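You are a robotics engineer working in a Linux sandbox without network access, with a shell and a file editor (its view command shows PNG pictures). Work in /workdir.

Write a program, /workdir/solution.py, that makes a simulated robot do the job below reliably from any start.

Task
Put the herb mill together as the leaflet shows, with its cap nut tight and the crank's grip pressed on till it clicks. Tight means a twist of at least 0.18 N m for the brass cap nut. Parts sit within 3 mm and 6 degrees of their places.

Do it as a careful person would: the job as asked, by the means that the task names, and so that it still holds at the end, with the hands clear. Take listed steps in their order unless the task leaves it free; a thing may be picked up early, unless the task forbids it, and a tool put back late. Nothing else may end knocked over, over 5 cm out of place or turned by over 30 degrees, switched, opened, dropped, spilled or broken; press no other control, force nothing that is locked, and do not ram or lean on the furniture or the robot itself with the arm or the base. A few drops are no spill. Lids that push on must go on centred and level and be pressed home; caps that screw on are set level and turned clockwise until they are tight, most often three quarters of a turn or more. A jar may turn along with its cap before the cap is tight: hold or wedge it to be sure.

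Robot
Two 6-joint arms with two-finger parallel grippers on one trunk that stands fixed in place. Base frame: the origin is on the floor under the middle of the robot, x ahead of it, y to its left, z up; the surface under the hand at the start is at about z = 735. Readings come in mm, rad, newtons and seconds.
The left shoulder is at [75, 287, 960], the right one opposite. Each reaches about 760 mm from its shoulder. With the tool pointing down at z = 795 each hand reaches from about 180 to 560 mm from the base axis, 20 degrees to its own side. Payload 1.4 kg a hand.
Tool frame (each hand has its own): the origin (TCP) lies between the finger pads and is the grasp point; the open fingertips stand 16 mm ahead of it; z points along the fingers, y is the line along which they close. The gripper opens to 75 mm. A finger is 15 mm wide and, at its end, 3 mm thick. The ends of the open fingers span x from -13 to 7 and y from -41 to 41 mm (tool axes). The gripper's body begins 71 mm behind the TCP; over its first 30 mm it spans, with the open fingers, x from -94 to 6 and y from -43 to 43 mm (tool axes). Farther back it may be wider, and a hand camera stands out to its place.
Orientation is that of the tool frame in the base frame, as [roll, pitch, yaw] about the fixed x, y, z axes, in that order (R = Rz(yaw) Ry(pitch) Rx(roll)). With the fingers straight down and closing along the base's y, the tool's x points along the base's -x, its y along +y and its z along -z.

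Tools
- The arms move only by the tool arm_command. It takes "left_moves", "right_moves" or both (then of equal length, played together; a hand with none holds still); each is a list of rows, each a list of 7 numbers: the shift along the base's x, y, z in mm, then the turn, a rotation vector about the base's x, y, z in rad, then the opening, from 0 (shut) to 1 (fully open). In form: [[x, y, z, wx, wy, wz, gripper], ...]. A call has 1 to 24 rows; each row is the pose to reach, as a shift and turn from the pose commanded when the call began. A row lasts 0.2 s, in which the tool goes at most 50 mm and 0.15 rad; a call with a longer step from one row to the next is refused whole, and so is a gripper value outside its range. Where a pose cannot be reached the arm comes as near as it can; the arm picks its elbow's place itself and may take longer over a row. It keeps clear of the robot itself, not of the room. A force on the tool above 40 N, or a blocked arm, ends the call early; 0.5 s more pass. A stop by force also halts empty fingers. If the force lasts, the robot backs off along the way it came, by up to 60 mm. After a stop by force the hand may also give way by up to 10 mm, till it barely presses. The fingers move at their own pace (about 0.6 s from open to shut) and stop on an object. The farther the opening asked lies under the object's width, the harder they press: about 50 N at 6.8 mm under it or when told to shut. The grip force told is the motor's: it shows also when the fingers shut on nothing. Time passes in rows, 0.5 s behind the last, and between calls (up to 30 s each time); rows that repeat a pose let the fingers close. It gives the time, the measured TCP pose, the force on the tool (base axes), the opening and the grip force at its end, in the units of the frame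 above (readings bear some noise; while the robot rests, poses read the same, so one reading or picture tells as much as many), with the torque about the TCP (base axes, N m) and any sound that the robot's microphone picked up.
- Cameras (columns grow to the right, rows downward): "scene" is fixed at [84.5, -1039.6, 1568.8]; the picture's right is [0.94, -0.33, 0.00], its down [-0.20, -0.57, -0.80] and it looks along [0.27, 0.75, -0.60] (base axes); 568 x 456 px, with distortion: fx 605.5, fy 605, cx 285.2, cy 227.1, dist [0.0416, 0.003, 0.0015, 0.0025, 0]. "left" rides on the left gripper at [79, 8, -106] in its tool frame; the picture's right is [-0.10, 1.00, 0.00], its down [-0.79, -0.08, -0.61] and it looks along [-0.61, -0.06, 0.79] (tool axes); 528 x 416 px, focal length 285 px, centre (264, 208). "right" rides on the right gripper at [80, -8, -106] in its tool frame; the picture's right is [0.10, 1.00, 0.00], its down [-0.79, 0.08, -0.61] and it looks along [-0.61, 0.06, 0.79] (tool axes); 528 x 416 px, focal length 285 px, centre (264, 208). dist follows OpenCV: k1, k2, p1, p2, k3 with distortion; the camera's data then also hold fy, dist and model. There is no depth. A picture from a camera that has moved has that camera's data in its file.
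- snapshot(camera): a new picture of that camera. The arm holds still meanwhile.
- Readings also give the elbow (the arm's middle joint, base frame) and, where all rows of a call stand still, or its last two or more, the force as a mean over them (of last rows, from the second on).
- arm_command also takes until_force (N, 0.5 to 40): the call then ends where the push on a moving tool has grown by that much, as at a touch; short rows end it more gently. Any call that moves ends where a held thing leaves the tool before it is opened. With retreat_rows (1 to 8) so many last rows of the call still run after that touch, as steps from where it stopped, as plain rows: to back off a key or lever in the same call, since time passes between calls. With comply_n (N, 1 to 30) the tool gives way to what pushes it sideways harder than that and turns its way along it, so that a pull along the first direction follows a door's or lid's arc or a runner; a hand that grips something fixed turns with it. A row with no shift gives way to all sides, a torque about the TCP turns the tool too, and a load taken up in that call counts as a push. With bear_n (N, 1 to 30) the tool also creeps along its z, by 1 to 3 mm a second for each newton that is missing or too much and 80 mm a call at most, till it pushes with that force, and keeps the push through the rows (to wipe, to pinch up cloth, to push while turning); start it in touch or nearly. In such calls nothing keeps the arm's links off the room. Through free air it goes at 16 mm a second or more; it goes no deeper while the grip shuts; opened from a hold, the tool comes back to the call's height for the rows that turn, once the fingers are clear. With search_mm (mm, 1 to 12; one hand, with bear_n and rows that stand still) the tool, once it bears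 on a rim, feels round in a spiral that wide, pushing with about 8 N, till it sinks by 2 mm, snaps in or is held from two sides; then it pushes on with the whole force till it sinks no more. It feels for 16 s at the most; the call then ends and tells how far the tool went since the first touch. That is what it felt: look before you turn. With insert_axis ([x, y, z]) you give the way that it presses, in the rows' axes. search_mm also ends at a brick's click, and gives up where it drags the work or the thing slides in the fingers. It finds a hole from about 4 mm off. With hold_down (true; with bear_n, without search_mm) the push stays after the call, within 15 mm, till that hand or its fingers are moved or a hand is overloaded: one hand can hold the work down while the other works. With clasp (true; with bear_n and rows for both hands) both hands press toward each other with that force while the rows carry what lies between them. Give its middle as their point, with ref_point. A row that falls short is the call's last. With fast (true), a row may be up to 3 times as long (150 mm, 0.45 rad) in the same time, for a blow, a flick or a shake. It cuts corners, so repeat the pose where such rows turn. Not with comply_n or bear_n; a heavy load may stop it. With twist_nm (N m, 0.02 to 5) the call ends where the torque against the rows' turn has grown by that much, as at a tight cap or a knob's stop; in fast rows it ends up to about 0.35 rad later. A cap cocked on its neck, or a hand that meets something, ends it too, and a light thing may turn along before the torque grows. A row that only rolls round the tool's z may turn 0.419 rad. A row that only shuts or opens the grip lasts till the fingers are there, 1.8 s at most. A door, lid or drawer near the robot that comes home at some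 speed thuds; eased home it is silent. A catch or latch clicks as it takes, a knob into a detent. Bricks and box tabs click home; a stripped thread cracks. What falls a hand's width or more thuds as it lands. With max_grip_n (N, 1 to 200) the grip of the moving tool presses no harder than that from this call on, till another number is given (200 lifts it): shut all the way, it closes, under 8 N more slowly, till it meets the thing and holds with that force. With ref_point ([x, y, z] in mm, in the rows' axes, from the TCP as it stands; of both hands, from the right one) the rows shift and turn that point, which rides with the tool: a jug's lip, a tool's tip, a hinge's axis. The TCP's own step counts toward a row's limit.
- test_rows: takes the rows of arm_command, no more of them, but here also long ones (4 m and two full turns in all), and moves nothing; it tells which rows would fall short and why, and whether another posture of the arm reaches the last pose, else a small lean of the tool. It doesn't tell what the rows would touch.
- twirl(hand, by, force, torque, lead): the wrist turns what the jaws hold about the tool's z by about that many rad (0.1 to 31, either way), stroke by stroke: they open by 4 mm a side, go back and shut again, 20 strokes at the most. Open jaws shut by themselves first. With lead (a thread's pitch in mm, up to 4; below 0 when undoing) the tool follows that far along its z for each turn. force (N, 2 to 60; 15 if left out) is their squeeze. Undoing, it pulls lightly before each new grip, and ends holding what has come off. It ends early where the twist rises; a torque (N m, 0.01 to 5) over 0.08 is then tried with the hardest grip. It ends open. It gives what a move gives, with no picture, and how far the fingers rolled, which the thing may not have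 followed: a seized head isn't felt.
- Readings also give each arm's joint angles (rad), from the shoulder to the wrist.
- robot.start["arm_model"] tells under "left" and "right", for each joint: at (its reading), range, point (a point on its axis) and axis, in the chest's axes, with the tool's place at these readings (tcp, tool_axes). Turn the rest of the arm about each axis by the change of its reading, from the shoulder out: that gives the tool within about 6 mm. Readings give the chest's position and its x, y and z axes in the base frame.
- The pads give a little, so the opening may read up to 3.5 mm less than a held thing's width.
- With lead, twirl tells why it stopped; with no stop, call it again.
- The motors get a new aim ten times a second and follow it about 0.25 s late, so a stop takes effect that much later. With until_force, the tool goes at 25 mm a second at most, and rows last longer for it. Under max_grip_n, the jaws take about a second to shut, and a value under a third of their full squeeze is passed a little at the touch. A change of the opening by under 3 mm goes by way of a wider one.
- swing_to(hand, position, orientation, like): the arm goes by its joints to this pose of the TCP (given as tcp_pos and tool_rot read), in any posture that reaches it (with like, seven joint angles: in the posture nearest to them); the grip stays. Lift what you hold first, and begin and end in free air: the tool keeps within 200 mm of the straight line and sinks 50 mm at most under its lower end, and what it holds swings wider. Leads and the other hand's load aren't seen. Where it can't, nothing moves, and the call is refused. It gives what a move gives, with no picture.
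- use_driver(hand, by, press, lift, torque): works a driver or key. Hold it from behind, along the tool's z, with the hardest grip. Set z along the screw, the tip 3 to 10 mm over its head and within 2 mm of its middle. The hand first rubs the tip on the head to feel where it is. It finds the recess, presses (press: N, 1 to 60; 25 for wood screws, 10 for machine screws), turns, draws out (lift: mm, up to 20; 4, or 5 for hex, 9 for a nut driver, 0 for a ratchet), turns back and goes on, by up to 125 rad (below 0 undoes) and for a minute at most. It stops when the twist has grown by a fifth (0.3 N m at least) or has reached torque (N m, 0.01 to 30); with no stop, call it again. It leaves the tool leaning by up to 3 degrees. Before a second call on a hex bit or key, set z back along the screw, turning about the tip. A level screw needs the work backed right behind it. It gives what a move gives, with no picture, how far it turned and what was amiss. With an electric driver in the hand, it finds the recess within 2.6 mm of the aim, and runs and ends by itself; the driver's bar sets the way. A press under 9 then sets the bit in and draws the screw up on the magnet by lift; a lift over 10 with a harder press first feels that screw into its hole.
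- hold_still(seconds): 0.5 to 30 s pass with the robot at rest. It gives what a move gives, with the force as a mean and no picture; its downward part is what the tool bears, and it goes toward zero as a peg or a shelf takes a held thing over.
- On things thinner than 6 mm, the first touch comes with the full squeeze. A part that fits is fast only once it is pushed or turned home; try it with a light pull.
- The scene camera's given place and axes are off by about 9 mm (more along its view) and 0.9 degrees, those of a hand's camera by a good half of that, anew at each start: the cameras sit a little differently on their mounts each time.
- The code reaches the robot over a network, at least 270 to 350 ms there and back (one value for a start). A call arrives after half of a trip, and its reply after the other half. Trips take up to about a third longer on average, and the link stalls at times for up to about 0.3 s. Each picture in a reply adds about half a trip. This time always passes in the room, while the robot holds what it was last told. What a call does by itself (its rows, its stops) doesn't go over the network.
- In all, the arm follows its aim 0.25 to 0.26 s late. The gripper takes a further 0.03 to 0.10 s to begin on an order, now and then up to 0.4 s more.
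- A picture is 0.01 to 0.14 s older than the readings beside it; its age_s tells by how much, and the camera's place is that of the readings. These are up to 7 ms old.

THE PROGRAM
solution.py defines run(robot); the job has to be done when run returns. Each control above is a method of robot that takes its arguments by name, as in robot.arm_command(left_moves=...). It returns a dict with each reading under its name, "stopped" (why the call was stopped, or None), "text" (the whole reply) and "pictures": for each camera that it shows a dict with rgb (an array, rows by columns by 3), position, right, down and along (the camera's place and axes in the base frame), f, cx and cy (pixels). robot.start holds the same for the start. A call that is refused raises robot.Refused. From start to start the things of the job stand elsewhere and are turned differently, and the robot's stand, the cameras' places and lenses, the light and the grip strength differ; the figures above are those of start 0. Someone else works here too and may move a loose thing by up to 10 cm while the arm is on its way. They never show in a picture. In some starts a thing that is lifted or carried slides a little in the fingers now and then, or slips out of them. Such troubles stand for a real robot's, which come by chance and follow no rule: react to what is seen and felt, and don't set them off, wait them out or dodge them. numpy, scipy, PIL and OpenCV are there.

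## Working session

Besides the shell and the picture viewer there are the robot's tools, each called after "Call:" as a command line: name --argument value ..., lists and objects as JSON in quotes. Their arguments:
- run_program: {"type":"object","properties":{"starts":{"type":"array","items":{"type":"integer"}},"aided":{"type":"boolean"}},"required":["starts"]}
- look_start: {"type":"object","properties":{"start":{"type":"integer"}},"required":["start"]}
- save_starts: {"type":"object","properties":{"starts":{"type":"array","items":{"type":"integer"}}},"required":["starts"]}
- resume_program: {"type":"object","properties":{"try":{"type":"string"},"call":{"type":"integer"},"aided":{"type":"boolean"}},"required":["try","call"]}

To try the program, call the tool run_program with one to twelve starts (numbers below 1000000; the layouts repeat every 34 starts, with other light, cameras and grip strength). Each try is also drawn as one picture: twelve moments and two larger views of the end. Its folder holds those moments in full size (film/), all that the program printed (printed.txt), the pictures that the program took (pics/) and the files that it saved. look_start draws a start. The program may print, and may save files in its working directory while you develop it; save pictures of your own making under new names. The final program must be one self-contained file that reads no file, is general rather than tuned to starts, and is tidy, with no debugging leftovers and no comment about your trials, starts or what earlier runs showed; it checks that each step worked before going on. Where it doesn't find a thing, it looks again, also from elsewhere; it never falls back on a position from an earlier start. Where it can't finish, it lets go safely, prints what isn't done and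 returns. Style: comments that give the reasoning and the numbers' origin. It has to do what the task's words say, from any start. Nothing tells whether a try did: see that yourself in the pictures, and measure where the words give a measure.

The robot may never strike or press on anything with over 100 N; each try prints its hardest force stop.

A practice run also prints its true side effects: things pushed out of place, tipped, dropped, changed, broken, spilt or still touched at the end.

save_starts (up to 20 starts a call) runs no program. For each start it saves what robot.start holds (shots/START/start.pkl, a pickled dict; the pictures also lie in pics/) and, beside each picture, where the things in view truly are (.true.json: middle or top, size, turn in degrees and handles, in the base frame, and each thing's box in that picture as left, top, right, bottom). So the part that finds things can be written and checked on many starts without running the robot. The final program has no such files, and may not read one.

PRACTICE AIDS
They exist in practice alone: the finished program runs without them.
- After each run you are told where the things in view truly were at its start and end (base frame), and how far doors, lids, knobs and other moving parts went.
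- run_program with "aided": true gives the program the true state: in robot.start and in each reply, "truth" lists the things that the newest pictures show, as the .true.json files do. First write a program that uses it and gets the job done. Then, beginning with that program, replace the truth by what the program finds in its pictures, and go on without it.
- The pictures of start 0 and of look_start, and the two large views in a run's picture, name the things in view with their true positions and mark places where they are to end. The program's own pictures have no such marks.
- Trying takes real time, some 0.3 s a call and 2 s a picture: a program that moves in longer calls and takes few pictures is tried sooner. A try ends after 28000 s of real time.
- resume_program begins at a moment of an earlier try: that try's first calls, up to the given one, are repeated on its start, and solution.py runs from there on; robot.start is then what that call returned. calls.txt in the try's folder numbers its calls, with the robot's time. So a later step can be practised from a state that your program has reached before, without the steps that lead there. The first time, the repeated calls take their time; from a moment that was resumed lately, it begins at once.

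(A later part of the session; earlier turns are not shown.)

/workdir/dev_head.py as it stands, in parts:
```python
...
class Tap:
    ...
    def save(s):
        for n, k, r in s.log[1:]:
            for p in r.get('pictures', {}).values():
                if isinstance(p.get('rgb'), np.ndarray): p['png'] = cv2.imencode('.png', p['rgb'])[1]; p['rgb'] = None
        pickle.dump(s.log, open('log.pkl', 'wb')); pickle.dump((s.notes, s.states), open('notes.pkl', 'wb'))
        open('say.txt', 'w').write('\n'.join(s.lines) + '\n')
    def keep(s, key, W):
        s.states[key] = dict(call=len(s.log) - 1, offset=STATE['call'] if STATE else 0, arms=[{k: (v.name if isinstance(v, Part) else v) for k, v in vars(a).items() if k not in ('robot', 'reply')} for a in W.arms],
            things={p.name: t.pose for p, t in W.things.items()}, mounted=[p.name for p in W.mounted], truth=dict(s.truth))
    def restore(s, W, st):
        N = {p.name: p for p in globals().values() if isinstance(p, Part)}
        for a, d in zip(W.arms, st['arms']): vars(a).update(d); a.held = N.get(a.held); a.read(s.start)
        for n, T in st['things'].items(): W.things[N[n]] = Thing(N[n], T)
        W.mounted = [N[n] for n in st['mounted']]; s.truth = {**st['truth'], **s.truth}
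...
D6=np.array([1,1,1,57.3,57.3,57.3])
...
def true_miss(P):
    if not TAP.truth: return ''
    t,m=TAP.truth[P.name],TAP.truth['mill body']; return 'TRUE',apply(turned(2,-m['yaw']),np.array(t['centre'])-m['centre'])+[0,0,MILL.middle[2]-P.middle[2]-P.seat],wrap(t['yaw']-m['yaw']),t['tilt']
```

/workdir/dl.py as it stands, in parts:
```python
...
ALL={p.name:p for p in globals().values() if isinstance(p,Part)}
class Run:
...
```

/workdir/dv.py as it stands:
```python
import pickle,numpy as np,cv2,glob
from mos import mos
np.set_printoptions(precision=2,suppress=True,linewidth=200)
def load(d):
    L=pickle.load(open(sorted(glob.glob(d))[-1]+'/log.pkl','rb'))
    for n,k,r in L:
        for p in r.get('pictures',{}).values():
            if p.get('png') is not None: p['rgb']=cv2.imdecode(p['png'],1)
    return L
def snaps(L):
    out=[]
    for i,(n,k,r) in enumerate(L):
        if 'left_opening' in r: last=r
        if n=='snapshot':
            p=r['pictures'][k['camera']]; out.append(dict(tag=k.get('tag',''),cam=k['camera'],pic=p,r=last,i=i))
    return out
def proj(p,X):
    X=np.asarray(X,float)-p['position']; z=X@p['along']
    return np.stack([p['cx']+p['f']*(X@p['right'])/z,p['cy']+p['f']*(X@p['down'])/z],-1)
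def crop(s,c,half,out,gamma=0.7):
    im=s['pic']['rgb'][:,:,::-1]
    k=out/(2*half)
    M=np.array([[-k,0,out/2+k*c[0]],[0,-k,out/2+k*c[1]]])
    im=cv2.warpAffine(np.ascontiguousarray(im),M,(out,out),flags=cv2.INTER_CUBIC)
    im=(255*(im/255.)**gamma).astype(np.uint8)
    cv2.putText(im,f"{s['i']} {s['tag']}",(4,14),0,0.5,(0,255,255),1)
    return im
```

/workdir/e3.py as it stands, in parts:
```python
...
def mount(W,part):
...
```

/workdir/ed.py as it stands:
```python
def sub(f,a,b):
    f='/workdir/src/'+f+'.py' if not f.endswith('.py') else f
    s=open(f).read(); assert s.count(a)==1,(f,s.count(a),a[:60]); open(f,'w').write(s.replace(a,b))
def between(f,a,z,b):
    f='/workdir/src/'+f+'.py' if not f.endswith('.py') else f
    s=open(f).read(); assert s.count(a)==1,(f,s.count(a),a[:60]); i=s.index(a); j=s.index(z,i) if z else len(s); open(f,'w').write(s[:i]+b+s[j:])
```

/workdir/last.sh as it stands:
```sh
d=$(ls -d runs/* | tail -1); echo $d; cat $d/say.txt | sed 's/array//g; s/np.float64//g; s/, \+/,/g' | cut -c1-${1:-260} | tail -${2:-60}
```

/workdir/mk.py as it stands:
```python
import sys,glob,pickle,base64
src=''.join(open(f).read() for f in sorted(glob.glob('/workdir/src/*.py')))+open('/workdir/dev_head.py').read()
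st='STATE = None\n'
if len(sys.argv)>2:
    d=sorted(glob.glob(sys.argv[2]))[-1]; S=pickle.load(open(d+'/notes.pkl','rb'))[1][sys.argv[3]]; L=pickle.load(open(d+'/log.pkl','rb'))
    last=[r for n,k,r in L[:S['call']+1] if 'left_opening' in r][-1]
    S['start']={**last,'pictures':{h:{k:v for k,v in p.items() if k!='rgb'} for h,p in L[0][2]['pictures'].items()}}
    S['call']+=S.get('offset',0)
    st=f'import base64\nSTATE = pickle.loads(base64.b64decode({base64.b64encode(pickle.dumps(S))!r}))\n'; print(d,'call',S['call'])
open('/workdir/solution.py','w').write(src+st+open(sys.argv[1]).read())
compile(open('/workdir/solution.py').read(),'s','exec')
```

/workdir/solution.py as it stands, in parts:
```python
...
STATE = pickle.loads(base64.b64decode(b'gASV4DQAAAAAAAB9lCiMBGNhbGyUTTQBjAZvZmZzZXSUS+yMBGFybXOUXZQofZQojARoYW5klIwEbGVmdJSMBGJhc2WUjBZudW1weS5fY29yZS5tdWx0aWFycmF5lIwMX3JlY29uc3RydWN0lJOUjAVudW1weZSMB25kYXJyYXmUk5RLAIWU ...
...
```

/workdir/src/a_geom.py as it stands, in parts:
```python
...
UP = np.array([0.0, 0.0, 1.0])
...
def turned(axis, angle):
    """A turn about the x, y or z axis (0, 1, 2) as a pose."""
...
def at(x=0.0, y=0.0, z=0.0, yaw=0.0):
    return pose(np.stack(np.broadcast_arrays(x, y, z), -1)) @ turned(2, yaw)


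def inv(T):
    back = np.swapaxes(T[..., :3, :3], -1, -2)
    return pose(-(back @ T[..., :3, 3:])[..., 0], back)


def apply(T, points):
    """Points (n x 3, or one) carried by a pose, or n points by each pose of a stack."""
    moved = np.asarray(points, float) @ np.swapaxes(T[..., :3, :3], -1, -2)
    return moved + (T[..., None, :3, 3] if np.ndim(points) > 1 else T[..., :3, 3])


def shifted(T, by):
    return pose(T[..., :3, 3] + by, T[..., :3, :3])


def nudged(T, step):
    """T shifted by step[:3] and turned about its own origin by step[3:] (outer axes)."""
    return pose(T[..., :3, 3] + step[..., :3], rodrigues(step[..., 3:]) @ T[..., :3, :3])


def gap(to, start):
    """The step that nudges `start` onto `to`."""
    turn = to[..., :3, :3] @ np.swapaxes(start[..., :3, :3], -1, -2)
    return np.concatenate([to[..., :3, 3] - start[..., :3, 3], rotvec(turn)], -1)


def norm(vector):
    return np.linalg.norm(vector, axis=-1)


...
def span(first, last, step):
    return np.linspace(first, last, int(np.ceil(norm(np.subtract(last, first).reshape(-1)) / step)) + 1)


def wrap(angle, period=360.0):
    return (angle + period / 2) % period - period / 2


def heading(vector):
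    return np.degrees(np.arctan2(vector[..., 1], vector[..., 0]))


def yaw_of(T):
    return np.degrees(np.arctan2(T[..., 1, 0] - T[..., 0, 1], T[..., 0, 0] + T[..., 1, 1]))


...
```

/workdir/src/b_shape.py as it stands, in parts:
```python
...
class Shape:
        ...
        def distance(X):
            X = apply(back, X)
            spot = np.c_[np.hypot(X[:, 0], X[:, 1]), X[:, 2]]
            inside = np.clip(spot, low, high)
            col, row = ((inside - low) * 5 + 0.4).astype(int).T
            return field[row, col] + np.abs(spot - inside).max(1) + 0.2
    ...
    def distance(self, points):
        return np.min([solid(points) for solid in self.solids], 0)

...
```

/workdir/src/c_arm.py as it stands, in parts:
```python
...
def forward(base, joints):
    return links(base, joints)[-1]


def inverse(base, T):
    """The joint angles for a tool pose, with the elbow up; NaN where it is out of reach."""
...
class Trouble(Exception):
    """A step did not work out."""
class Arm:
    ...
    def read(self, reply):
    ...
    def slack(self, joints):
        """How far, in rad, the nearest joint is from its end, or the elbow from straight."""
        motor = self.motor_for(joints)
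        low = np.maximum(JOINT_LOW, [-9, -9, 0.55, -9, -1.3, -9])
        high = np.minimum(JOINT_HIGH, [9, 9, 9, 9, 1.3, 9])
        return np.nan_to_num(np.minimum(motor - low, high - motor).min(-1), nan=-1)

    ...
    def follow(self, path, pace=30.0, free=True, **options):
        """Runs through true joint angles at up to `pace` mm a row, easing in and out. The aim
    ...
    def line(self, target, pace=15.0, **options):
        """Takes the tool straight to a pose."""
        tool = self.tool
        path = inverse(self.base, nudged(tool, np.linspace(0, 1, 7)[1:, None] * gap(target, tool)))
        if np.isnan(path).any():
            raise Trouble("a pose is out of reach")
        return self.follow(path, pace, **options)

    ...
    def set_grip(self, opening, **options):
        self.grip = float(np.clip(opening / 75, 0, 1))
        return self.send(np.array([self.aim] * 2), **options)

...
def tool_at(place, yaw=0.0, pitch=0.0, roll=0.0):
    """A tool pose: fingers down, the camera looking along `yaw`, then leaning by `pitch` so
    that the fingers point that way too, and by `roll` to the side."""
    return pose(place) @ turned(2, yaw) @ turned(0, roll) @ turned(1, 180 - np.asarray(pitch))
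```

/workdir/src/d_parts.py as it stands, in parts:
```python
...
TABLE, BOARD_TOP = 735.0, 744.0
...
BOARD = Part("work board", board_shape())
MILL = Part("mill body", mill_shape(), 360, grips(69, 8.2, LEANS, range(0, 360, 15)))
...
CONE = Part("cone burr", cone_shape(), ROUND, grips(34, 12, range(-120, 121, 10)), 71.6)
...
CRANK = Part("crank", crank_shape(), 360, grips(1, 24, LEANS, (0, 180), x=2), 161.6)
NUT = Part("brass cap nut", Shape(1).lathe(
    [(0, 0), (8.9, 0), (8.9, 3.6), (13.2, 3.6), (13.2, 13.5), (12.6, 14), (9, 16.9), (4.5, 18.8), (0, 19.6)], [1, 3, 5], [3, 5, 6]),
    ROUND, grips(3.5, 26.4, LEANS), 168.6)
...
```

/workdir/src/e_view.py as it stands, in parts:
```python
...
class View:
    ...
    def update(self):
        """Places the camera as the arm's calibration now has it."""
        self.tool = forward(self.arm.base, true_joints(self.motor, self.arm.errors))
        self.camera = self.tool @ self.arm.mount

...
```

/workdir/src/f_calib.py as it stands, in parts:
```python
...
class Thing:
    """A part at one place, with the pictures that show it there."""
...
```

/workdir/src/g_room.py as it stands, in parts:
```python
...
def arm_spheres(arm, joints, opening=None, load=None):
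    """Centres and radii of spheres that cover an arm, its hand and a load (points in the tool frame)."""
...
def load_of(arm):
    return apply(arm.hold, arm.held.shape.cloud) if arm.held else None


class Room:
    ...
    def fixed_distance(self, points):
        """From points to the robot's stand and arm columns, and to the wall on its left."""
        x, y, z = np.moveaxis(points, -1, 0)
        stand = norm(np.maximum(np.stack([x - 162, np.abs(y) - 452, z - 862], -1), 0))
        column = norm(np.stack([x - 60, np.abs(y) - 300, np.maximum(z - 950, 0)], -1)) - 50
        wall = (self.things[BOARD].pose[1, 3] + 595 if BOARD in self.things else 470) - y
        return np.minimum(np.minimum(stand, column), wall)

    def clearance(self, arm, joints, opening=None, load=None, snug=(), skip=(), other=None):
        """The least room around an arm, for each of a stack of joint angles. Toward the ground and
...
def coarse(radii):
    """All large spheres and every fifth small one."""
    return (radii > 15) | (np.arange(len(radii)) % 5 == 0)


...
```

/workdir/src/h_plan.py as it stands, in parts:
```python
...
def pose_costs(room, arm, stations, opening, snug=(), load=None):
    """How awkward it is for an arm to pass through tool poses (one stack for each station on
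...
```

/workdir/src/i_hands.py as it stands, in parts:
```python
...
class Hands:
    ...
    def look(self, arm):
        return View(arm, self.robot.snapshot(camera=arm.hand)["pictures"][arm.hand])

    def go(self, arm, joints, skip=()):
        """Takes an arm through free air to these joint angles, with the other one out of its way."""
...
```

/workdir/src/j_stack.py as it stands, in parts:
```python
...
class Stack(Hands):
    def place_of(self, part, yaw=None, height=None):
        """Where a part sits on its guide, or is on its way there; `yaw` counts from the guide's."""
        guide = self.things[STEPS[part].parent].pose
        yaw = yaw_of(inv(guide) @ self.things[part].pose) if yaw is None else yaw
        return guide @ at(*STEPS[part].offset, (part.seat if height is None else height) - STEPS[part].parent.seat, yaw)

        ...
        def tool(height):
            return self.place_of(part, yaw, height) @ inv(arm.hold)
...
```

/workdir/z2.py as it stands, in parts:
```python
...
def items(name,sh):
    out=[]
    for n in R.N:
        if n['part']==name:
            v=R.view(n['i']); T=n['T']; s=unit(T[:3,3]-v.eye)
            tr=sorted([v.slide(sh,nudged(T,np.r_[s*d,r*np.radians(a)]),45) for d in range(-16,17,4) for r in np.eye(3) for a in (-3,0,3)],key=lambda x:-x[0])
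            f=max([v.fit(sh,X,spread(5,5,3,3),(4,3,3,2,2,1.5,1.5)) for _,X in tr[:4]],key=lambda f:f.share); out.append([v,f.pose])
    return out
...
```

View /workdir/v/a.png

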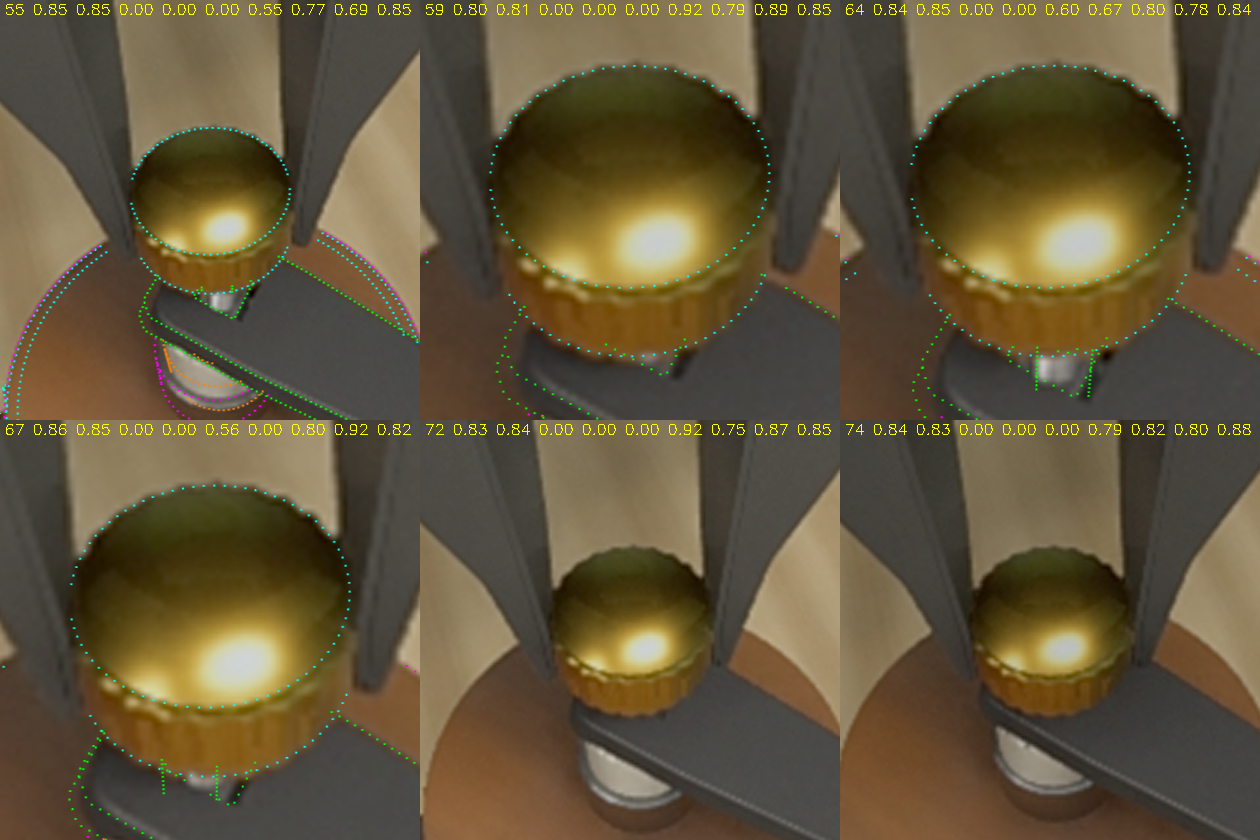

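View /workdir/runs/026_start14/film.png

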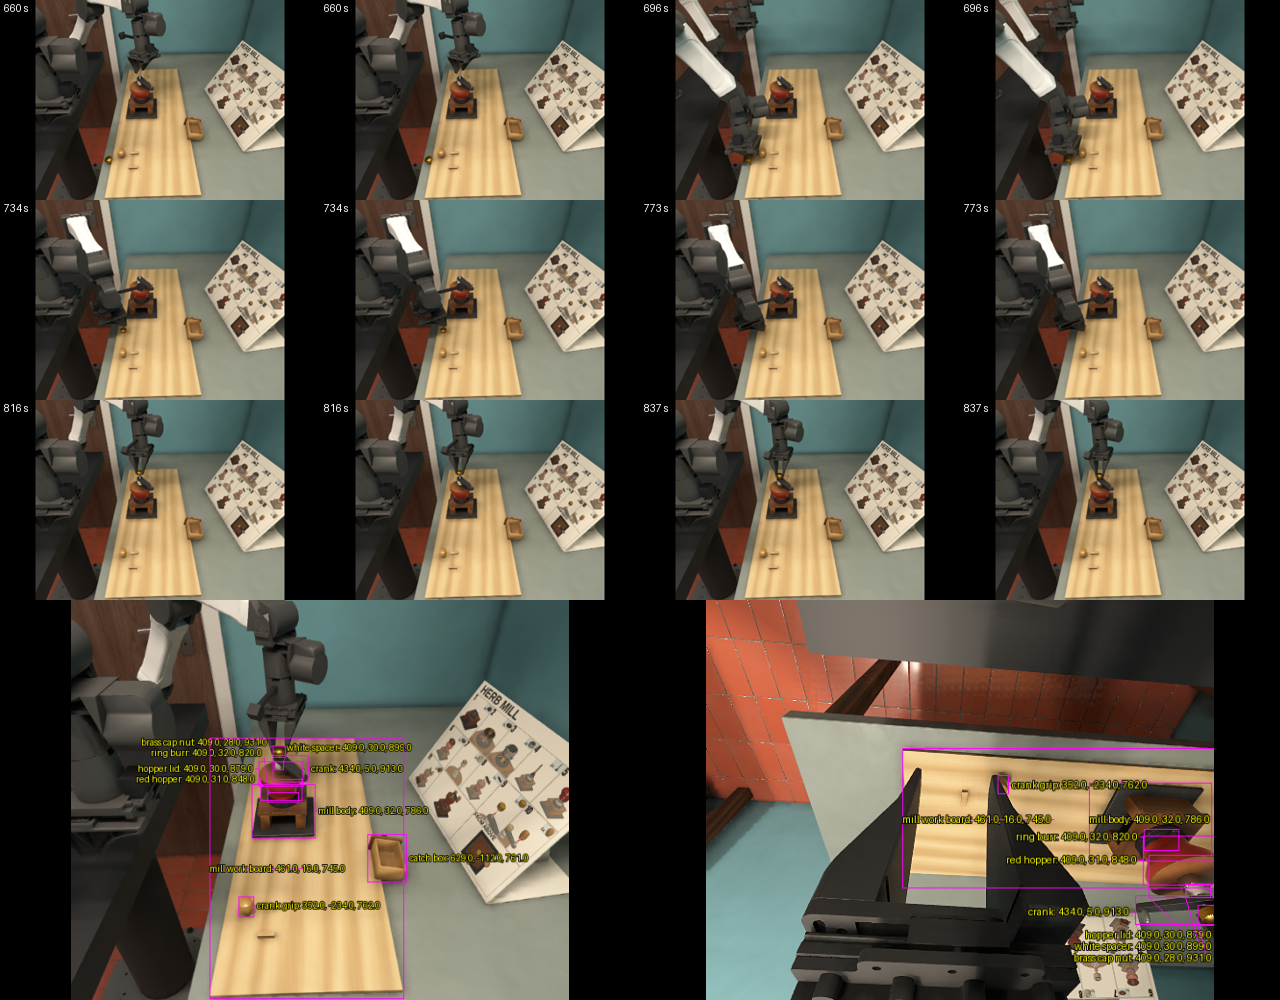

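```bash
cd /workdir; export OPENBLAS_NUM_THREADS=1; cat >> dl.py <<'E'

def world(R,key,cls=None):
    st=R.S[key]; L=R.L; last=[r for n,k,r in L[:st['call']+1] if 'left_opening' in r][-1]
    start={**last,'pictures':L[0][2]['pictures']}
    for p in start['pictures'].values(): p.setdefault('rgb',None)
    W=(cls or Stack)(SimpleNamespace(start=start))
    for a,d in zip(W.arms,st['arms']): vars(a).update(d); a.held=ALL.get(a.held); a.read(start)
    for n,T in st['things'].items(): W.things[ALL[n]]=Thing(ALL[n],T)
    W.mounted=[ALL[n] for n in st['mounted']]; return W
def say(*a): print(*a)
def note(*a): pass
np.set_printoptions(precision=1, suppress=True, linewidth=200)
E
cat > q6.py <<'E'
from dl import *
R=Run('runs/026_start14'); W=world(R,'on'); worker=W.arms[0]; arm=W.arms[1]
target=W.place_of(NUT,0,192)[:3,3]
turn, dip, far = np.array(list(itertools.product(range(-75, 76, 15), (15, 25, 35, 45), (210, 240, 270, 310, 360)))).T
yaw = heading(target - arm.base) + turn
tools = tool_at([0, 0, 0], yaw, 60 - dip)
sight = (turned(2, yaw) @ turned(1, dip))[:, :3, 0]
joints = inverse(arm.base, shifted(tools, target - far[:, None] * sight - apply(tools, arm.mount[:3, 3])))
s=arm.slack(joints); print((s>0.12).sum())
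for k in np.nonzero(s>0.12)[0][::6]: print(turn[k],dip[k],far[k],W.room.clearance(arm,joints[k],75), forward(arm.base,joints[k])[:3,3])
print(worker.tool[:3,3], arm.joints, W.room.clearance(arm,arm.joints))
E
python3 q6.py
```

```text
114
-60 15 210 -29.55688729874681 [346.6  58.  966. ]
-45 15 240 4.951175643838937 [313.5  42.1 973.7]
-45 25 270 -9.044224445995383 [ 295.3   42.5 1002. ]
-30 15 240 8.984034656076261 [314.7  17.7 973.7]
-30 25 270 16.0 [ 297.    13.3 1002. ]
-30 35 310 10.767856856244464 [ 278.9    8.8 1043.3]
-15 25 210 -31.527233833732204 [353.8  11.8 976.7]
-15 35 240 -22.788639011766946 [ 340.1    4.2 1003.2]
0 15 240 -28.5743748628678 [335.4 -26.3 973.7]
0 25 270 -16.952899274121606 [ 322.3  -38.9 1002. ]
0 35 310 2.6056828341043854 [ 308.9  -51.9 1043.3]
15 15 270 -8.170596529992807 [338.6 -67.6 981.5]
15 25 310 8.294360794913025 [ 325.4  -89.4 1018.9]
15 35 360 16.0 [ 313.4 -109.4 1072. ]
30 15 310 16.0 [ 356.6 -119.   991.9]
30 25 360 16.0 [ 347.7 -149.9 1040.1]
45 15 210 -44.24118917944769 [399.8 -30.2 966. ]
45 25 240 -19.674567126835896 [399.4 -50.2 989.3]
45 35 270 -11.095205457573382 [ 399.2  -63.3 1020.4]
[407.9  35.  934.6] [-0.  -0.4  2.   1.4  0.  -0. ] 16.0
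```

```bash
cd /workdir; export OPENBLAS_NUM_THREADS=1; cat > e11.py <<'E'
def tr(*P): return [true_miss(p)[1:] for p in P]
def run(robot):
    robot=Tap(robot)
    try:
        W=Stack(robot); robot.restore(W,STATE); arm=W.arms[0]
        def tool(yaw,h): return W.place_of(NUT,yaw,h)@inv(arm.hold)
        y0=yaw_of(inv(W.things[CONE].pose)@W.things[NUT].pose)
        def height(): return (inv(W.things[MILL].pose)@arm.tool@arm.hold)[2,3]
        def turn(a,b,h,**o):
            return arm.follow(inverse(arm.base,np.array([tool(y,h) for y in span(a,b,8)[1:]])),14,**o)
        def rep(s):
            W.look(arm); r=arm.reply
            say(s,gap(tool(yaw_of(inv(W.things[CONE].pose)@arm.tool@arm.hold),168.6),arm.tool)*D6,arm.force,r['left_moment'],r['left_opening'],tr(NUT,CRANK))
        h=height(); now=y0
        for k in range(6):
            turn(now,y0-45,h-4,free=False); rep('turned')
            h=height(); arm.set_grip(38); rep('open')
            turn(y0-45,y0+45,h); now=y0+45; rep('back')
            arm.set_grip(0,max_grip_n=25); rep('shut')
        robot.keep('end',W)
    except Exception: print(traceback.format_exc()[-500:])
    robot.save()
E
python3 mk.py e11.py 'runs/026_start14' on
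```

```text
runs/026_start14 call 382
```

Call:
resume_program --try "026_start14" --call 382 --aided true

```text
start 14: the program ran to its end; ended at 1002 s after 69 calls; force stops 0; side effects: mill crank is still touched; mill nut is still touched; picture: runs/027_start14/film.png
truly, at the start (base frame, mm): mill body middle [409.0, 32.0, 786.0], turned 0.0 degrees; brass screen middle [372.0, 223.0, 751.0], turned -30.0 degrees; ring burr middle [477.0, 387.0, 759.0], turned 2.0 degrees; cone burr middle [350.0, 357.0, 799.0], turned 52.0 degrees; red hopper middle [596.0, 46.0, 769.0], turned 156.0 degrees; hopper lid middle [575.0, -273.0, 756.0], turned -153.0 degrees; white spacer middle [514.0, 187.0, 751.0], turned -157.0 degrees; crank middle [461.0, -266.0, 757.0], turned -75.0 degrees; catch box middle [628.0, -112.0, 761.0], turned 178.0 degrees; brass cap nut middle [300.0, -248.0, 747.0], turned 176.0 degrees; crank grip middle [346.0, -234.0, 762.0], turned -178.0 degrees; mill work board middle [461.0, 16.0, 745.0], turned -90.0 degrees
truly, at the end (base frame, mm): mill body middle [409.0, 32.0, 786.0], turned 0.0 degrees; ring burr middle [408.0, 32.0, 822.0], turned 0.0 degrees; red hopper middle [402.0, 33.0, 853.0], turned 84.0 degrees; hopper lid middle [395.0, 33.0, 883.0], turned -53.0 degrees; white spacer middle [390.0, 35.0, 902.0], turned -95.0 degrees; crank middle [389.0, 0.0, 919.0], turned -87.0 degrees; catch box middle [629.0, -112.0, 760.0], turned 179.0 degrees; brass cap nut middle [384.0, 35.0, 931.0], turned -132.0 degrees; crank grip middle [352.0, -234.0, 762.0], turned -178.0 degrees; mill work board middle [461.0, 16.0, 745.0], turned -90.0 degrees
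truly, parts that move: door lever turns from 0 (shut) to 40 (open) degrees: -0 at the start, -0 to -0 on the way, -0 at the end
```

```bash
cd /workdir; sh last.sh 300 40
```

```text
runs/027_start14
[3] turned [  2.1   3.2 -10.2   1.6  -1.1  -0. ] [-5.1  3.1  1.7] [-0.08,0.09,0.04] 25.20 [(([-3. ,-7. ,8.4]),107.0,4),(([ 21. ,-32. ,-4.5]),-47.0,15)]
[5] open [ 1.6  0.1 -1.7  0.3 -1.1 -0. ] [-4.9  4.2 -1.1] [-0.06,0.04,0.04] 38.10 [(([ 2. ,-2. ,8.4]),108.0,2),(([ 26. ,-28. ,-5.5]),-46.0,16)]
[9] back [ 19.3   7.1 -10.9   0.9   0.8   0. ] [ 5.3 -2.1  0.2] [-0.04,-0.04,-0.03] 38.40 [(([-12. ,-7. ,8.4]),100.0,8),(([  9. ,-35. ,-2.5]),-53.0,15)]
[11] shut [ 19.4   7.5 -11.2   1.1   0.9   0. ] [ 5.4 -2.5  1.4] [-0.01,-0.01,-0.04] 26.60 [(([-18. ,-6. ,7.4]),98.0,10),(([  3. ,-35. ,-0.5]),-56.0,13)]
[15] turned [ 5.2  1.  -8.7  0.1 -1.  -0. ] [-4.1  3.5  0.7] [-0.03,0.05,0.06] 26.10 [(([-3. ,-2. ,8.4]),50.0,2),(([ 11. ,-34. ,-4.5]),-66.0,14)]
[17] open [ 5.5  2.2 -8.5 -0.2 -0.8 -0. ] [-2.2  2.1  1.4] [-0.04,0.02,0.06] 37.80 [(([-1. ,-2. ,8.4]),50.0,1),(([ 13. ,-33. ,-4.5]),-66.0,14)]
[21] back [ 24.    6.2 -10.2   0.6   0.2   0. ] [ 6.5 -1.1  2.2] [0.06,-0.02,-0.01] 38.20 [(([-17. ,-6. ,7.4]),49.0,10),(([ -2. ,-37. ,-1.5]),-66.0,12)]
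[23] shut [ 22.5   6.9 -10.5   0.8   0.9   0. ] [ 3.5  0.  -0.3] [0.01,-0.06,0.01] 26.90 [(([-20. ,-6. ,7.4]),48.0,11),(([ -5. ,-38. ,-0.5]),-67.0,12)]
[27] turned [10.  -0.1 -7.5 -0.8 -1.8 -0.1] [-2.9  2.8  3.7] [0.03,0.08,0.05] 26.70 [(([-9. ,-1. ,8.4]),-1.0,5),(([  1. ,-35. ,-2.5]),-76.0,13)]
[29] open [ 8.7  1.5 -2.8 -0.6 -1.8 -0.1] [-0.9  0.7  2.9] [0.05,-0.03,0.0] 37.80 [(([ 1. ,-3. ,8.4]),-2.0,2),(([  9. ,-36. ,-5.5]),-78.0,16)]
[33] back [ 28.9   9.6 -11.    1.2   0.1   0. ] [ 6.5 -1.8  3. ] [0.05,-0.03,-0.01] 37.90 [(([-22. ,-4. ,8.4]),-6.0,11),(([-13. ,-38. ,-2.5]),-79.0,16)]
[35] shut [ 27.7  10.5 -10.8   1.2   0.7   0. ] [1.3 1.3 0.6] [-0.06,-0.06,-0.04] 27.50 [(([-25. ,-5. ,7.4]),-7.0,13),(([-17. ,-39. ,-1.5]),-79.0,16)]
[39] turned [ 8.8  0.8 -7.3 -0.6 -1.8 -0.1] [-4.1  3.8  2.4] [0.08,0.06,0.08] 26.80 [(([-4. ,1. ,7.4]),-51.0,2),(([  0. ,-34. ,-3.5]),-85.0,13)]
[41] open [ 9.4  1.5 -2.6 -0.9 -2.3 -0.1] [-3.6  4.3  2.4] [-0.07,-0.06,0.04] 37.80 [(([ 0. ,-2. ,7.4]),-51.0,1),(([  3. ,-37. ,-5.5]),-86.0,15)]
[45] back [25.3  8.8 -9.2  0.8  0.2  0. ] [ 5.  -1.7  2.7] [0.04,-0.11,-0.01] 38.00 [(([-17. ,-3. ,7.4]),-53.0,9),(([-13. ,-38. ,-2.5]),-85.0,14)]
[47] shut [23.6 10.  -9.9  0.8  1.1  0. ] [ 6.9 -3.2  2.9] [0.02,-0.02,-0.05] 26.80 [(([-20. ,-4. ,7.4]),-53.0,11),(([-16. ,-38. ,-1.5]),-85.0,14)]
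[51] turned [11.2  2.8 -7.1 -0.8 -2.3 -0.1] [-3.8  4.2  4.2] [0.04,0.02,0.04] 26.10 [(([-5. ,-1. ,7.4]),-98.0,3),(([ -6. ,-35. ,-4.5]),-92.0,13)]
[53] open [11.8  2.5 -2.7 -1.  -2.8 -0.1] [-4.5  3.6  1.5] [-0.03,-0.04,0.05] 38.30 [(([ 1. ,-2. ,7.4]),-98.0,1),(([  0. ,-37. ,-5.5]),-93.0,16)]
[56] back [29.3 10.4 -9.2  0.9 -0.4  0. ] [ 6.8 -3.2  2.8] [0.02,-0.06,0.0] 38.40 [(([-20. ,0. ,7.4]),-95.0,11),(([-16. ,-35. ,-0.5]),-87.0,11)]
[58] shut [27.2 11.2 -9.5  1.1  0.3  0. ] [ 4.7 -2.6  3.2] [0.02,-0.07,0.01] 27.50 [(([-23. ,0. ,7.4]),-94.0,12),(([-19. ,-35. ,0.5]),-87.0,10)]
[62] turned [ 7.   4.7 -4.2 -0.2 -1.9 -0. ] [-4.8  2.9  3.1] [-0.03,-0.1,0.02] 25.80 [(([ 2. ,-1. ,7.4]),-133.0,2),(([  3. ,-36. ,-4.5]),-91.0,16)]
[64] open [ 8.2  4.8 -1.5 -0.6 -2.3 -0.1] [-1.1  1.8  2.6] [-0.01,-0.04,0.05] 38.10 [(([ 2. ,-1. ,7.4]),-134.0,1),(([  2. ,-36. ,-4.5]),-92.0,16)]
[67] back [28.6 10.1 -7.8  1.3  0.1  0. ] [1.1 0.4 2.1] [-0.03,-0.15,-0.04] 38.00 [(([-19. ,3. ,8.4]),-131.0,10),(([-14. ,-32. ,-0.5]),-86.0,10)]
[69] shut [29.  11.  -8.8  1.3  0.2  0. ] [ 3.8 -2.3  1.9] [0.02,-0.11,-0.02] 27.10 [(([-25. ,3. ,8.4]),-132.0,13),(([-20. ,-32. ,0.5]),-87.0,11)]
```

```bash
cd /workdir; export OPENBLAS_NUM_THREADS=1; cat > q7.py <<'E'
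from dl import *
R0=Run('runs/026_start14'); W=world(R0,'on'); a=W.arms[0]
np.set_printoptions(precision=3)
print(a.drag*1000, a.aim-a.motor)
R=Run('runs/027_start14'); C=forward(a.base,a.aim)
for i,(n,k,r) in enumerate(R.L[:24]):
    if n=='arm_command':
        rows=np.array(k['left_moves']); C=nudged(C,rows[-1,:6]); a.read(r); J=inverse(a.base,C)
        print(i,len(rows),'motor',a.motor,'aim-motor',((J-a.motor)*1000).round(),gap(C,a.reading)[:3].round(1),r['t'])
print(R.L[8][2]['text'][:900])
E
python3 q7.py
```

```text
[[ -3.468 -12.554  -5.318  -5.87   -4.024  -6.303]
 [  4.592  29.475   3.874   3.046  10.865   2.877]] [-0.012  0.046  0.022 -0.023 -0.031 -0.017]
1 20 motor [-0.601  0.72   0.993  1.358 -0.007 -1.157] aim-motor [ -9.  32.   2.  -6. -38.   9.] [  1.9   3.4 -15.5] 841.2
2 3 motor [-0.602  0.726  0.983  1.363 -0.008 -1.141] aim-motor [ -8.  30.   6.  -9. -38.   9.] [  2.    3.5 -15.5] 842.6
4 2 motor [-0.603  0.734  1.001  1.35  -0.028 -1.135] aim-motor [ -7.  22. -13.   5. -18.   3.] [ 1.3  0.5 -6.8] 844.5
6 20 motor [-0.603  0.572  1.236  1.281 -0.034 -1.943] aim-motor [ -6. -15.   6.  -6.   5. -12.] [-1.5 -2.9  5.1] 849.9
7 20 motor [-0.647  0.485  1.369  1.218 -0.034 -2.062] aim-motor [-15. -18.  15.  17.  19.   3.] [-11.7  -1.8   2.9] 854.7
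8 1 motor [-0.647  0.484  1.369  1.217 -0.034 -2.06 ] aim-motor [-15. -18.  15.  17.  19.   1.] [-11.6  -1.8   2.9] 855.7
10 2 motor [-0.647  0.481  1.374  1.212 -0.032 -2.06 ] aim-motor [-15. -14.  10.  23.  17.   1.] [-11.5  -1.4   2.5] 858.0
12 20 motor [-0.636  0.507  1.341  1.234 -0.026 -2.055] aim-motor [ 8. 33.  2. 23. -7. -4.] [ -3.1   6.9 -15.1] 863.4
13 20 motor [-0.603  0.642  1.128  1.32  -0.026 -1.528] aim-motor [  3.  34.  -3.   3. -15.   9.] [  0.6   3.  -14.3] 868.2
14 12 motor [-0.61   0.719  0.998  1.369 -0.031 -1.162] aim-motor [-11.  33.  -2.  -1. -10.  11.] [ -2.   -1.  -13.8] 871.4
16 2 motor [-0.615  0.722  0.994  1.37  -0.037 -1.164] aim-motor [-6. 31.  2. -2. -3. 13.] [ -1.6   0.3 -13.6] 873.3
18 20 motor [-0.615  0.565  1.254  1.293 -0.028 -1.983] aim-motor [ -5. -14.   5.  -5.   6.  -7.] [-1.5 -2.7  4.6] 878.7
19 20 motor [-0.651  0.478  1.381  1.224 -0.032 -2.066] aim-motor [-22. -16.  18.  24.  22.   7.] [-16.1  -2.7   1.2] 883.5
20 1 motor [-0.651  0.478  1.38   1.224 -0.032 -2.064] aim-motor [-22. -16.  19.  24.  22.   5.] [-16.   -2.6   1.1] 884.6
22 2 motor [-0.652  0.472  1.389  1.209 -0.037 -2.065] aim-motor [-21.  -9.  10.  39.  27.   6.] [-17.5  -1.9   0.6] 886.9
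t: 855.7
left_tcp_pos: [384.5, 11.9, 943.5]
left_tool_rot: [-3.063, -0.003, -1.73]
left_force: [5.3, -2.1, 0.2]
left_mean force: [5.38, -2.21, 1.13]
left_moment: [-0.04, -0.04, -0.03]
left_opening: 38.4
left_gripper_force: 0.7
left_joint angles: [0.649, 0.483, 0.0, 1.37, 1.216, 1.606, 2.061]
left_elbow: [175.0, 213.9, 1192.1]
right_tcp_pos: [193.1, -307.3, 1000.4]
right_tool_rot: [3.115, -0.009, 3.141]
right_force: [1.0, 0.2, 0.4]
right_mean force: [0.28, -0.02, 0.15]
right_moment: [-0.02, -0.03, 0.01]
right_opening: 38.5
right_gripper_force: 0.1
right_joint angles: [-0.066, -0.349, 0.0, 2.033, 1.468, 1.545, -0.066]
right_elbow: [-12.2, -297.8, 1207.2]
left joints allow a turn about the tool's z of: [4.189, 0.0]
chest position: [-0.0, -0.2, 960.0]
chest axes: [[1.0, 0.0, 0.0], [0.0, 1.0, 0.0], [0.0, 0.0, 1.0]]
```

```bash
cd /workdir; export OPENBLAS_NUM_THREADS=1; cat > e11.py <<'E'
def tr(*P): return [true_miss(p)[1:] for p in P]
def run(robot):
    robot=Tap(robot)
    try:
        W=Stack(robot); robot.restore(W,STATE); arm=W.arms[0]
        def tool(yaw,h): return W.place_of(NUT,yaw,h)@inv(arm.hold)
        y0=yaw_of(inv(W.things[CONE].pose)@W.things[NUT].pose); mid=y0+np.degrees(arm.joints[5])
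        def height(): return (inv(W.things[MILL].pose)@arm.tool@arm.hold)[2,3]
        def turn(a,b,h,**o):
            J=inverse(arm.base,np.array([tool(y,h) for y in span(a,b,8)[1:]])); assert arm.slack(J).min()>0.02,arm.slack(J)
            return arm.follow(J,20,**o)
        def rep(s):
            W.look(arm); r=arm.reply
            say(s,(gap(tool(yaw_of(inv(W.things[CONE].pose)@arm.tool@arm.hold),168.6),arm.tool)*D6)[:5],arm.force,r['left_moment'][2],r['left_opening'],tr(NUT,CRANK))
        h=height(); now=y0
        for k in range(12):
            turn(now,mid-90,h-2,free=False); rep('turned')
            h=height(); arm.set_grip(38)
            turn(mid-90,mid+90,h); now=mid+90; rep('back')
            arm.set_grip(0,max_grip_n=25)
            robot.keep(f's{k}',W)
    except Exception: print(traceback.format_exc()[-500:])
    robot.save()
E
python3 mk.py e11.py 'runs/026_start14' on
```

```text
runs/026_start14 call 382
```

Call:
resume_program --try "026_start14" --call 382 --aided true

```text
start 14: the program ran to its end; ended at 1221 s after 121 calls; force stops 0; side effects: mill nut is still touched; picture: runs/028_start14/film.png
truly, at the start (base frame, mm): mill body middle [409.0, 32.0, 786.0], turned 0.0 degrees; brass screen middle [372.0, 223.0, 751.0], turned -30.0 degrees; ring burr middle [477.0, 387.0, 759.0], turned 2.0 degrees; cone burr middle [350.0, 357.0, 799.0], turned 52.0 degrees; red hopper middle [596.0, 46.0, 769.0], turned 156.0 degrees; hopper lid middle [575.0, -273.0, 756.0], turned -153.0 degrees; white spacer middle [514.0, 187.0, 751.0], turned -157.0 degrees; crank middle [461.0, -266.0, 757.0], turned -75.0 degrees; catch box middle [628.0, -112.0, 761.0], turned 178.0 degrees; brass cap nut middle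 [300.0, -248.0, 747.0], turned 176.0 degrees; crank grip middle [346.0, -234.0, 762.0], turned -178.0 degrees; mill work board middle [461.0, 16.0, 745.0], turned -90.0 degrees
truly, at the end (base frame, mm): mill body middle [409.0, 32.0, 786.0], turned 0.0 degrees; ring burr middle [409.0, 31.0, 820.0], turned -1.0 degrees; cone burr middle [409.0, 31.0, 872.0], turned 100.0 degrees; red hopper middle [409.0, 31.0, 848.0], turned 78.0 degrees; hopper lid middle [409.0, 31.0, 879.0], turned -52.0 degrees; white spacer middle [409.0, 31.0, 899.0], turned 174.0 degrees; crank middle [443.0, 38.0, 914.0], turned 9.0 degrees; catch box middle [630.0, -112.0, 760.0], turned 180.0 degrees; brass cap nut middle [409.0, 31.0, 930.0], turned -165.0 degrees; crank grip middle [352.0, -234.0, 762.0], turned -178.0 degrees; mill work board middle [461.0, 16.0, 745.0], turned -90.0 degrees
```

```bash
cd /workdir; sh last.sh 300 40
```

```text
runs/028_start14
[5] turned [  6.    9.1 -11.9   2.9  -1. ] [ 0.1 -1.3  0.2] 0.08 25.40 [(([ -8. ,-11. ,7.4]),-48.0,7),(([ -9. ,-44. ,-6.5]),-94.0,20)]
[10] back [ -0.6  -0.9 -10.4  -0.3  -0.1] [ 3.8 -3.6  1.9] -0.04 38.20 [(([ 1. ,-4. ,7.4]),-31.0,2),(([  8. ,-37. ,-5.5]),-78.0,16)]
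[15] turned [  1.    2.1 -10.3   1.2  -0.5] [ 4.3 -4.6  1.6] 0.08 26.40 [(([-1. ,-2. ,7.4]),151.0,1),(([-35. ,5. ,-4.5]),168.0,14)]
[20] back [ -0.9   0.6 -10.5   0.1   0.2] [ 4.3 -3.3  0.4] -0.06 38.40 [(([-1. ,-2. ,7.4]),151.0,1),(([-35. ,5. ,-5.5]),168.0,14)]
[25] turned [  1.5   2.8 -10.    1.5  -0.4] [ 4.  -2.7  1.5] 0.05 26.60 [(([-2. ,-3. ,7.4]),-26.0,2),(([33. ,-7. ,-3.5]),-7.0,13)]
[30] back [ 1.6 -0.1 -9.9  0.1 -0.1] [ 5.2 -3.4  1.6] -0.01 38.00 [(([1. ,0. ,7.4]),-19.0,0),(([35. ,1. ,-4.5]),-1.0,16)]
[35] turned [  3.2   6.  -10.4   2.2  -0.6] [ 2.8 -3.4  1.9] 0.05 25.60 [(([ -6. ,-10. ,7.4]),163.0,6),(([-15. ,-42. ,-6.5]),-106.0,19)]
[40] back [ -0.6   0.7 -10.3   0.   -0. ] [ 3.8 -3.9  1.1] -0.05 38.00 [(([ 1. ,-4. ,7.4]),179.0,2),(([  0. ,-38. ,-5.5]),-90.0,16)]
[45] turned [ 0.6  1.6 -9.5  1.1 -0.3] [ 4.  -4.3  1.8] 0.06 26.00 [(([-1. ,-1. ,7.4]),2.0,1),(([-27. ,22. ,-4.5]),140.0,14)]
[50] back [ 0.7  0.3 -9.7  0.1  0. ] [ 4.5 -3.6  1.4] -0.06 38.50 [(([-1. ,-1. ,7.4]),2.0,1),(([-27. ,22. ,-4.5]),139.0,14)]
[55] turned [ 0.6  1.3 -9.   1.2 -0.2] [ 3.2 -3.4  1.2] 0.10 26.20 [(([-2. ,-3. ,7.4]),-175.0,2),(([ 33. ,-10. ,-3.5]),-13.0,13)]
[60] back [-0.9  0.3 -8.8  0.   0.2] [ 4.2 -2.7  1.4] -0.07 38.10 [(([ 3. ,-1. ,7.4]),-171.0,1),(([37. ,-4. ,-5.5]),-8.0,16)]
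[65] turned [ 1.8  2.8 -9.3  1.8 -0.1] [ 3.8 -4.7  2.2] 0.04 25.90 [(([-4. ,-6. ,7.4]),12.0,4),(([-38. ,-7. ,-3.5]),-179.0,14)]
[70] back [ 0.2  0.2 -9.2 -0.1 -0. ] [ 4.6 -4.8  2.2] -0.01 37.80 [(([-1. ,-3. ,7.4]),15.0,1),(([-35. ,-5. ,-4.5]),-178.0,16)]
[75] turned [ 3.   2.8 -9.2  1.4 -0.5] [ 4.7 -4.4  2.8] 0.09 25.70 [(([-3. ,-2. ,7.4]),-167.0,2),(([32. ,-1. ,-3.5]),4.0,13)]
[80] back [-0.1 -0.7 -8.5 -0.  -0.2] [ 3.2 -2.8  1.7] -0.08 37.80 [(([1. ,0. ,7.4]),-163.0,0),(([35. ,5. ,-4.5]),5.0,16)]
[85] turned [-1.2  2.1 -9.   1.3  0.4] [ 3.4 -1.5 -0.2] 0.06 26.00 [(([ 0. ,-4. ,7.4]),13.0,2),(([-35. ,-6. ,-4.5]),-175.0,14)]
[90] back [ 0.3  1.2 -7.7 -0.1  0.1] [ 4.3 -3.1  0.9] -0.03 37.60 [(([-2. ,-1. ,7.4]),14.0,1),(([-36. ,-4. ,-5.5]),-175.0,15)]
[95] turned [ 2.1 -0.  -8.1  1.1 -0.7] [ 4.2 -3.   1.8] 0.06 26.20 [(([-4. ,-2. ,7.4]),-167.0,2),(([32. ,1. ,-3.5]),7.0,13)]
[100] back [ 0.  -0.1 -7.9 -0.   0.1] [ 3.2 -2.8  0.5] -0.02 38.00 [(([0. ,0. ,7.4]),-168.0,0),(([35. ,4. ,-4.5]),5.0,16)]
[105] turned [-1.8  1.8 -8.9  1.6  0.5] [ 8.9 -7.   3.7] 0.00 26.10 [(([ 1. ,-3. ,7.4]),12.0,2),(([-34. ,-5. ,-4.5]),-175.0,14)]
[110] back [ 0.2  0.2 -9.1 -0.   0.1] [ 5.2 -2.9  1.3] -0.04 37.90 [(([-1. ,-2. ,7.4]),13.0,1),(([-35. ,-5. ,-5.5]),-175.0,15)]
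[115] turned [ 2.5  2.3 -9.8  1.6 -0.7] [ 3.6 -5.1  3.6] 0.07 26.00 [(([-3. ,-2. ,7.4]),-166.0,2),(([32. ,2. ,-3.5]),9.0,13)]
[120] back [ 0.6  0.1 -9.9 -0.  -0.3] [ 5.1 -3.6  1.5] -0.04 37.70 [(([ 0. ,-1. ,7.4]),-165.0,0),(([34. ,6. ,-4.5]),9.0,15)]
```

```bash
cd /workdir; export OPENBLAS_NUM_THREADS=1; python3 - <<'E'
from ed import *
between('g_room',"        parts = [part for part in self.things if part not in skip]","    def route",'''        parts = [part for part in self.things if part not in skip]
        exact = np.minimum(centres[..., 2] - TABLE, self.distance(centres, [p for p in parts if p in snug or p is BOARD], 80))
        rough = np.minimum(self.fixed_distance(centres), self.distance(centres, [p for p in parts if p not in snug and p is not BOARD], 80))
        room = np.minimum(4 * (exact - radii), rough - radii - 2).min(-1)
        partner = self.arms[arm is self.arms[0]]
        others = arm_spheres(partner, partner.joints if other is None else other, load=load_of(partner))
        return np.minimum(room, apart((centres, radii), others))

''')
between('g_room',"def coarse(radii):","def raised",'''def apart(first, second):
    """The room between two arms' spheres, less 8 mm. Of the small ones every fifth will do."""
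    (a, ra), (b, rb) = [(centres[..., few, :], radii[few]) for centres, radii in (first, second)
                        for few in [(radii > 15) | (np.arange(len(radii)) % 5 == 0)]]
    return (norm(a[..., :, None, :] - b[..., None, :, :]) - ra[:, None] - rb).min((-1, -2)) - 8


''')
E
cat > src/k_nut.py <<'E'
# ---------------------------------------------------------------------------
# The cap nut. The shaft turns more easily than the thread, so the other hand stands in the
# crank's way.
# ---------------------------------------------------------------------------

class Screwing(Stack):
    def on_nut(self, arm, grasp, yaws, height):
        """Joint angles with the fingers round the nut; yaws count from the mill's."""
        axis = shifted(self.things[MILL].pose, self.place_of(NUT)[:3, 3] - apply(self.things[MILL].pose, NUT.seat * UP))
        return inverse(arm.base, axis @ at(z=height + 0 * np.asarray(yaws), yaw=yaws) @ grasp)

    def plan_strokes(self, worker, grasp):
        """A place for the other hand's shut fingers in the crank's circle, and the yaws between
        which the nut's hand can then turn."""
        arm, mill = self.arms[worker is self.arms[0]], self.things[MILL].pose
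        yaws = np.arange(0, 360, 10)
        postures = self.on_nut(worker, grasp, yaws, NUT.seat + 4)
        free = worker.slack(postures) > 0.05
        where, swing, lean = np.array(list(itertools.product(range(0, 360, 15), (-30, -15, 0, 15, 30), (60, 70, 80, 90)))).T
        posts = mill @ turned(2, where) @ tool_at((54, 0, 155), 180 + swing, lean) @ at(z=-16)
        cost = pose_costs(self.room, arm, [posts, posts @ at(z=-45)], 0, self.mounted) + np.abs(swing) / 20
        cost[np.abs(wrap(where - yaw_of(inv(mill) @ self.things[CRANK].pose))) < 30] = np.inf
        best = (np.inf, None)
        for k in np.argsort(cost)[:min(40, np.isfinite(cost).sum())]:
            clear = free.copy()
            clear[free] = apart(arm_spheres(worker, postures[free], 40), arm_spheres(arm, inverse(arm.base, posts[k]), 0)) > 8
            runs = np.cumprod([np.roll(clear, -n) for n in range(13)], 0).sum(0) - 1
            total = cost[k] + 12 - runs + np.abs(np.nan_to_num(postures[(np.arange(36) + runs // 2) % 36, 5])) + 99 * (runs < 4)
            first = total.argmin()
            best = min(best, (total[first], (posts[k], yaws[first] + 10 * runs[first], yaws[first])), key=lambda found: found[0])
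        if best[0] > 99:
            raise Trouble("no hand can hold the crank while the nut is turned")
        return best[1]
E
cat > e12.py <<'E'
def tr(*P): return [true_miss(p)[1:] for p in P]
def run(robot):
    robot=Tap(robot)
    try:
        W=Screwing(robot); robot.restore(W,STATE); arm,other=W.arms
        grasp=inv(arm.hold); mill=W.things[MILL].pose
        def now(): return yaw_of(inv(mill)@arm.tool@inv(grasp))
        def height(): return (inv(mill)@arm.tool@inv(grasp))[2,3]
        def rep(s):
            W.look(arm); r=arm.reply
            say(s,(gap(forward(arm.base,W.on_nut(arm,grasp,now(),168.6)),arm.tool)*D6)[:5],arm.force,r['left_moment'][2],r['left_opening'],other.force,tr(NUT,CRANK))
        post,first,last=W.plan_strokes(arm,grasp); say('plan',post[:3,3],post[:3,2],first,last,now())
        h=height(); arm.set_grip(38); arm.held=None; W.mounted.append(NUT)
        y=last+wrap(now()-last-60)+60
        arm.follow(W.on_nut(arm,grasp,span(y,first,8)[1:],h),30)
        other.grip=0; W.go(other,inverse(other.base,post@at(z=-45))); other.line(post,8); W.look(other); rep('post')
        for k in range(26):
            arm.set_grip(0,max_grip_n=25)
            done=arm.follow(W.on_nut(arm,grasp,span(first,last,8)[1:],h-0.5),44,free=False,twist_nm=0.3); rep(f'turned {done}')
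            robot.keep(f's{k}',W)
            if not done: break
            arm.set_grip(38); h=168.6+true_miss(NUT)[1][2]+1.5
            arm.follow(W.on_nut(arm,grasp,span(now()+360*round((last-now())/360),first,8)[1:],h),44)
        W.look(other)
    except Exception: print(traceback.format_exc()[-500:])
    robot.save()
E
cat > q6.py <<'E'
from dl import *
R=Run('runs/026_start14'); W=world(R,'on',Screwing); arm=W.arms[0]; t=time.time()
print(W.plan_strokes(arm,inv(arm.hold)),time.time()-t, yaw_of(arm.tool@arm.hold))
E
python3 q6.py; python3 mk.py e12.py 'runs/026_start14' on
```

```text
(array([[ -0.1,  -0.9,   0.5, 374.6],
       [ -0.2,   0.5,   0.9, -22.5],
       [ -1. ,  -0. ,  -0.2, 897.1],
       [  0. ,   0. ,   0. ,   1. ]]), np.int64(460), np.int64(350)) 1.181739330291748 139.0143682235186
runs/026_start14 call 382
```

Call:
resume_program --try "026_start14" --call 382 --aided true

```text
start 14: the program ran to its end; ended at 1032 s after 70 calls; force stops 0; side effects: mill crank is still touched; mill nut is still touched; picture: runs/029_start14/film.png
truly, at the start (base frame, mm): mill body middle [409.0, 32.0, 786.0], turned 0.0 degrees; brass screen middle [372.0, 223.0, 751.0], turned -30.0 degrees; ring burr middle [477.0, 387.0, 759.0], turned 2.0 degrees; cone burr middle [350.0, 357.0, 799.0], turned 52.0 degrees; red hopper middle [596.0, 46.0, 769.0], turned 156.0 degrees; hopper lid middle [575.0, -273.0, 756.0], turned -153.0 degrees; white spacer middle [514.0, 187.0, 751.0], turned -157.0 degrees; crank middle [461.0, -266.0, 757.0], turned -75.0 degrees; catch box middle [628.0, -112.0, 761.0], turned 178.0 degrees; brass cap nut middle [300.0, -248.0, 747.0], turned 176.0 degrees; crank grip middle [346.0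, -234.0, 762.0], turned -178.0 degrees; mill work board middle [461.0, 16.0, 745.0], turned -90.0 degrees
truly, at the end (base frame, mm): mill body middle [409.0, 32.0, 786.0], turned 0.0 degrees; ring burr middle [410.0, 32.0, 820.0], turned -2.0 degrees; red hopper middle [411.0, 31.0, 849.0], turned 78.0 degrees; hopper lid middle [412.0, 31.0, 880.0], turned -58.0 degrees; white spacer middle [412.0, 31.0, 899.0], turned -149.0 degrees; crank middle [395.0, 1.0, 916.0], turned -123.0 degrees; catch box middle [630.0, -112.0, 760.0], turned 180.0 degrees; brass cap nut middle [413.0, 30.0, 927.0], turned -144.0 degrees; crank grip middle [352.0, -234.0, 762.0], turned -178.0 degrees; mill work board middle [461.0, 16.0, 745.0], turned -90.0 degrees
```

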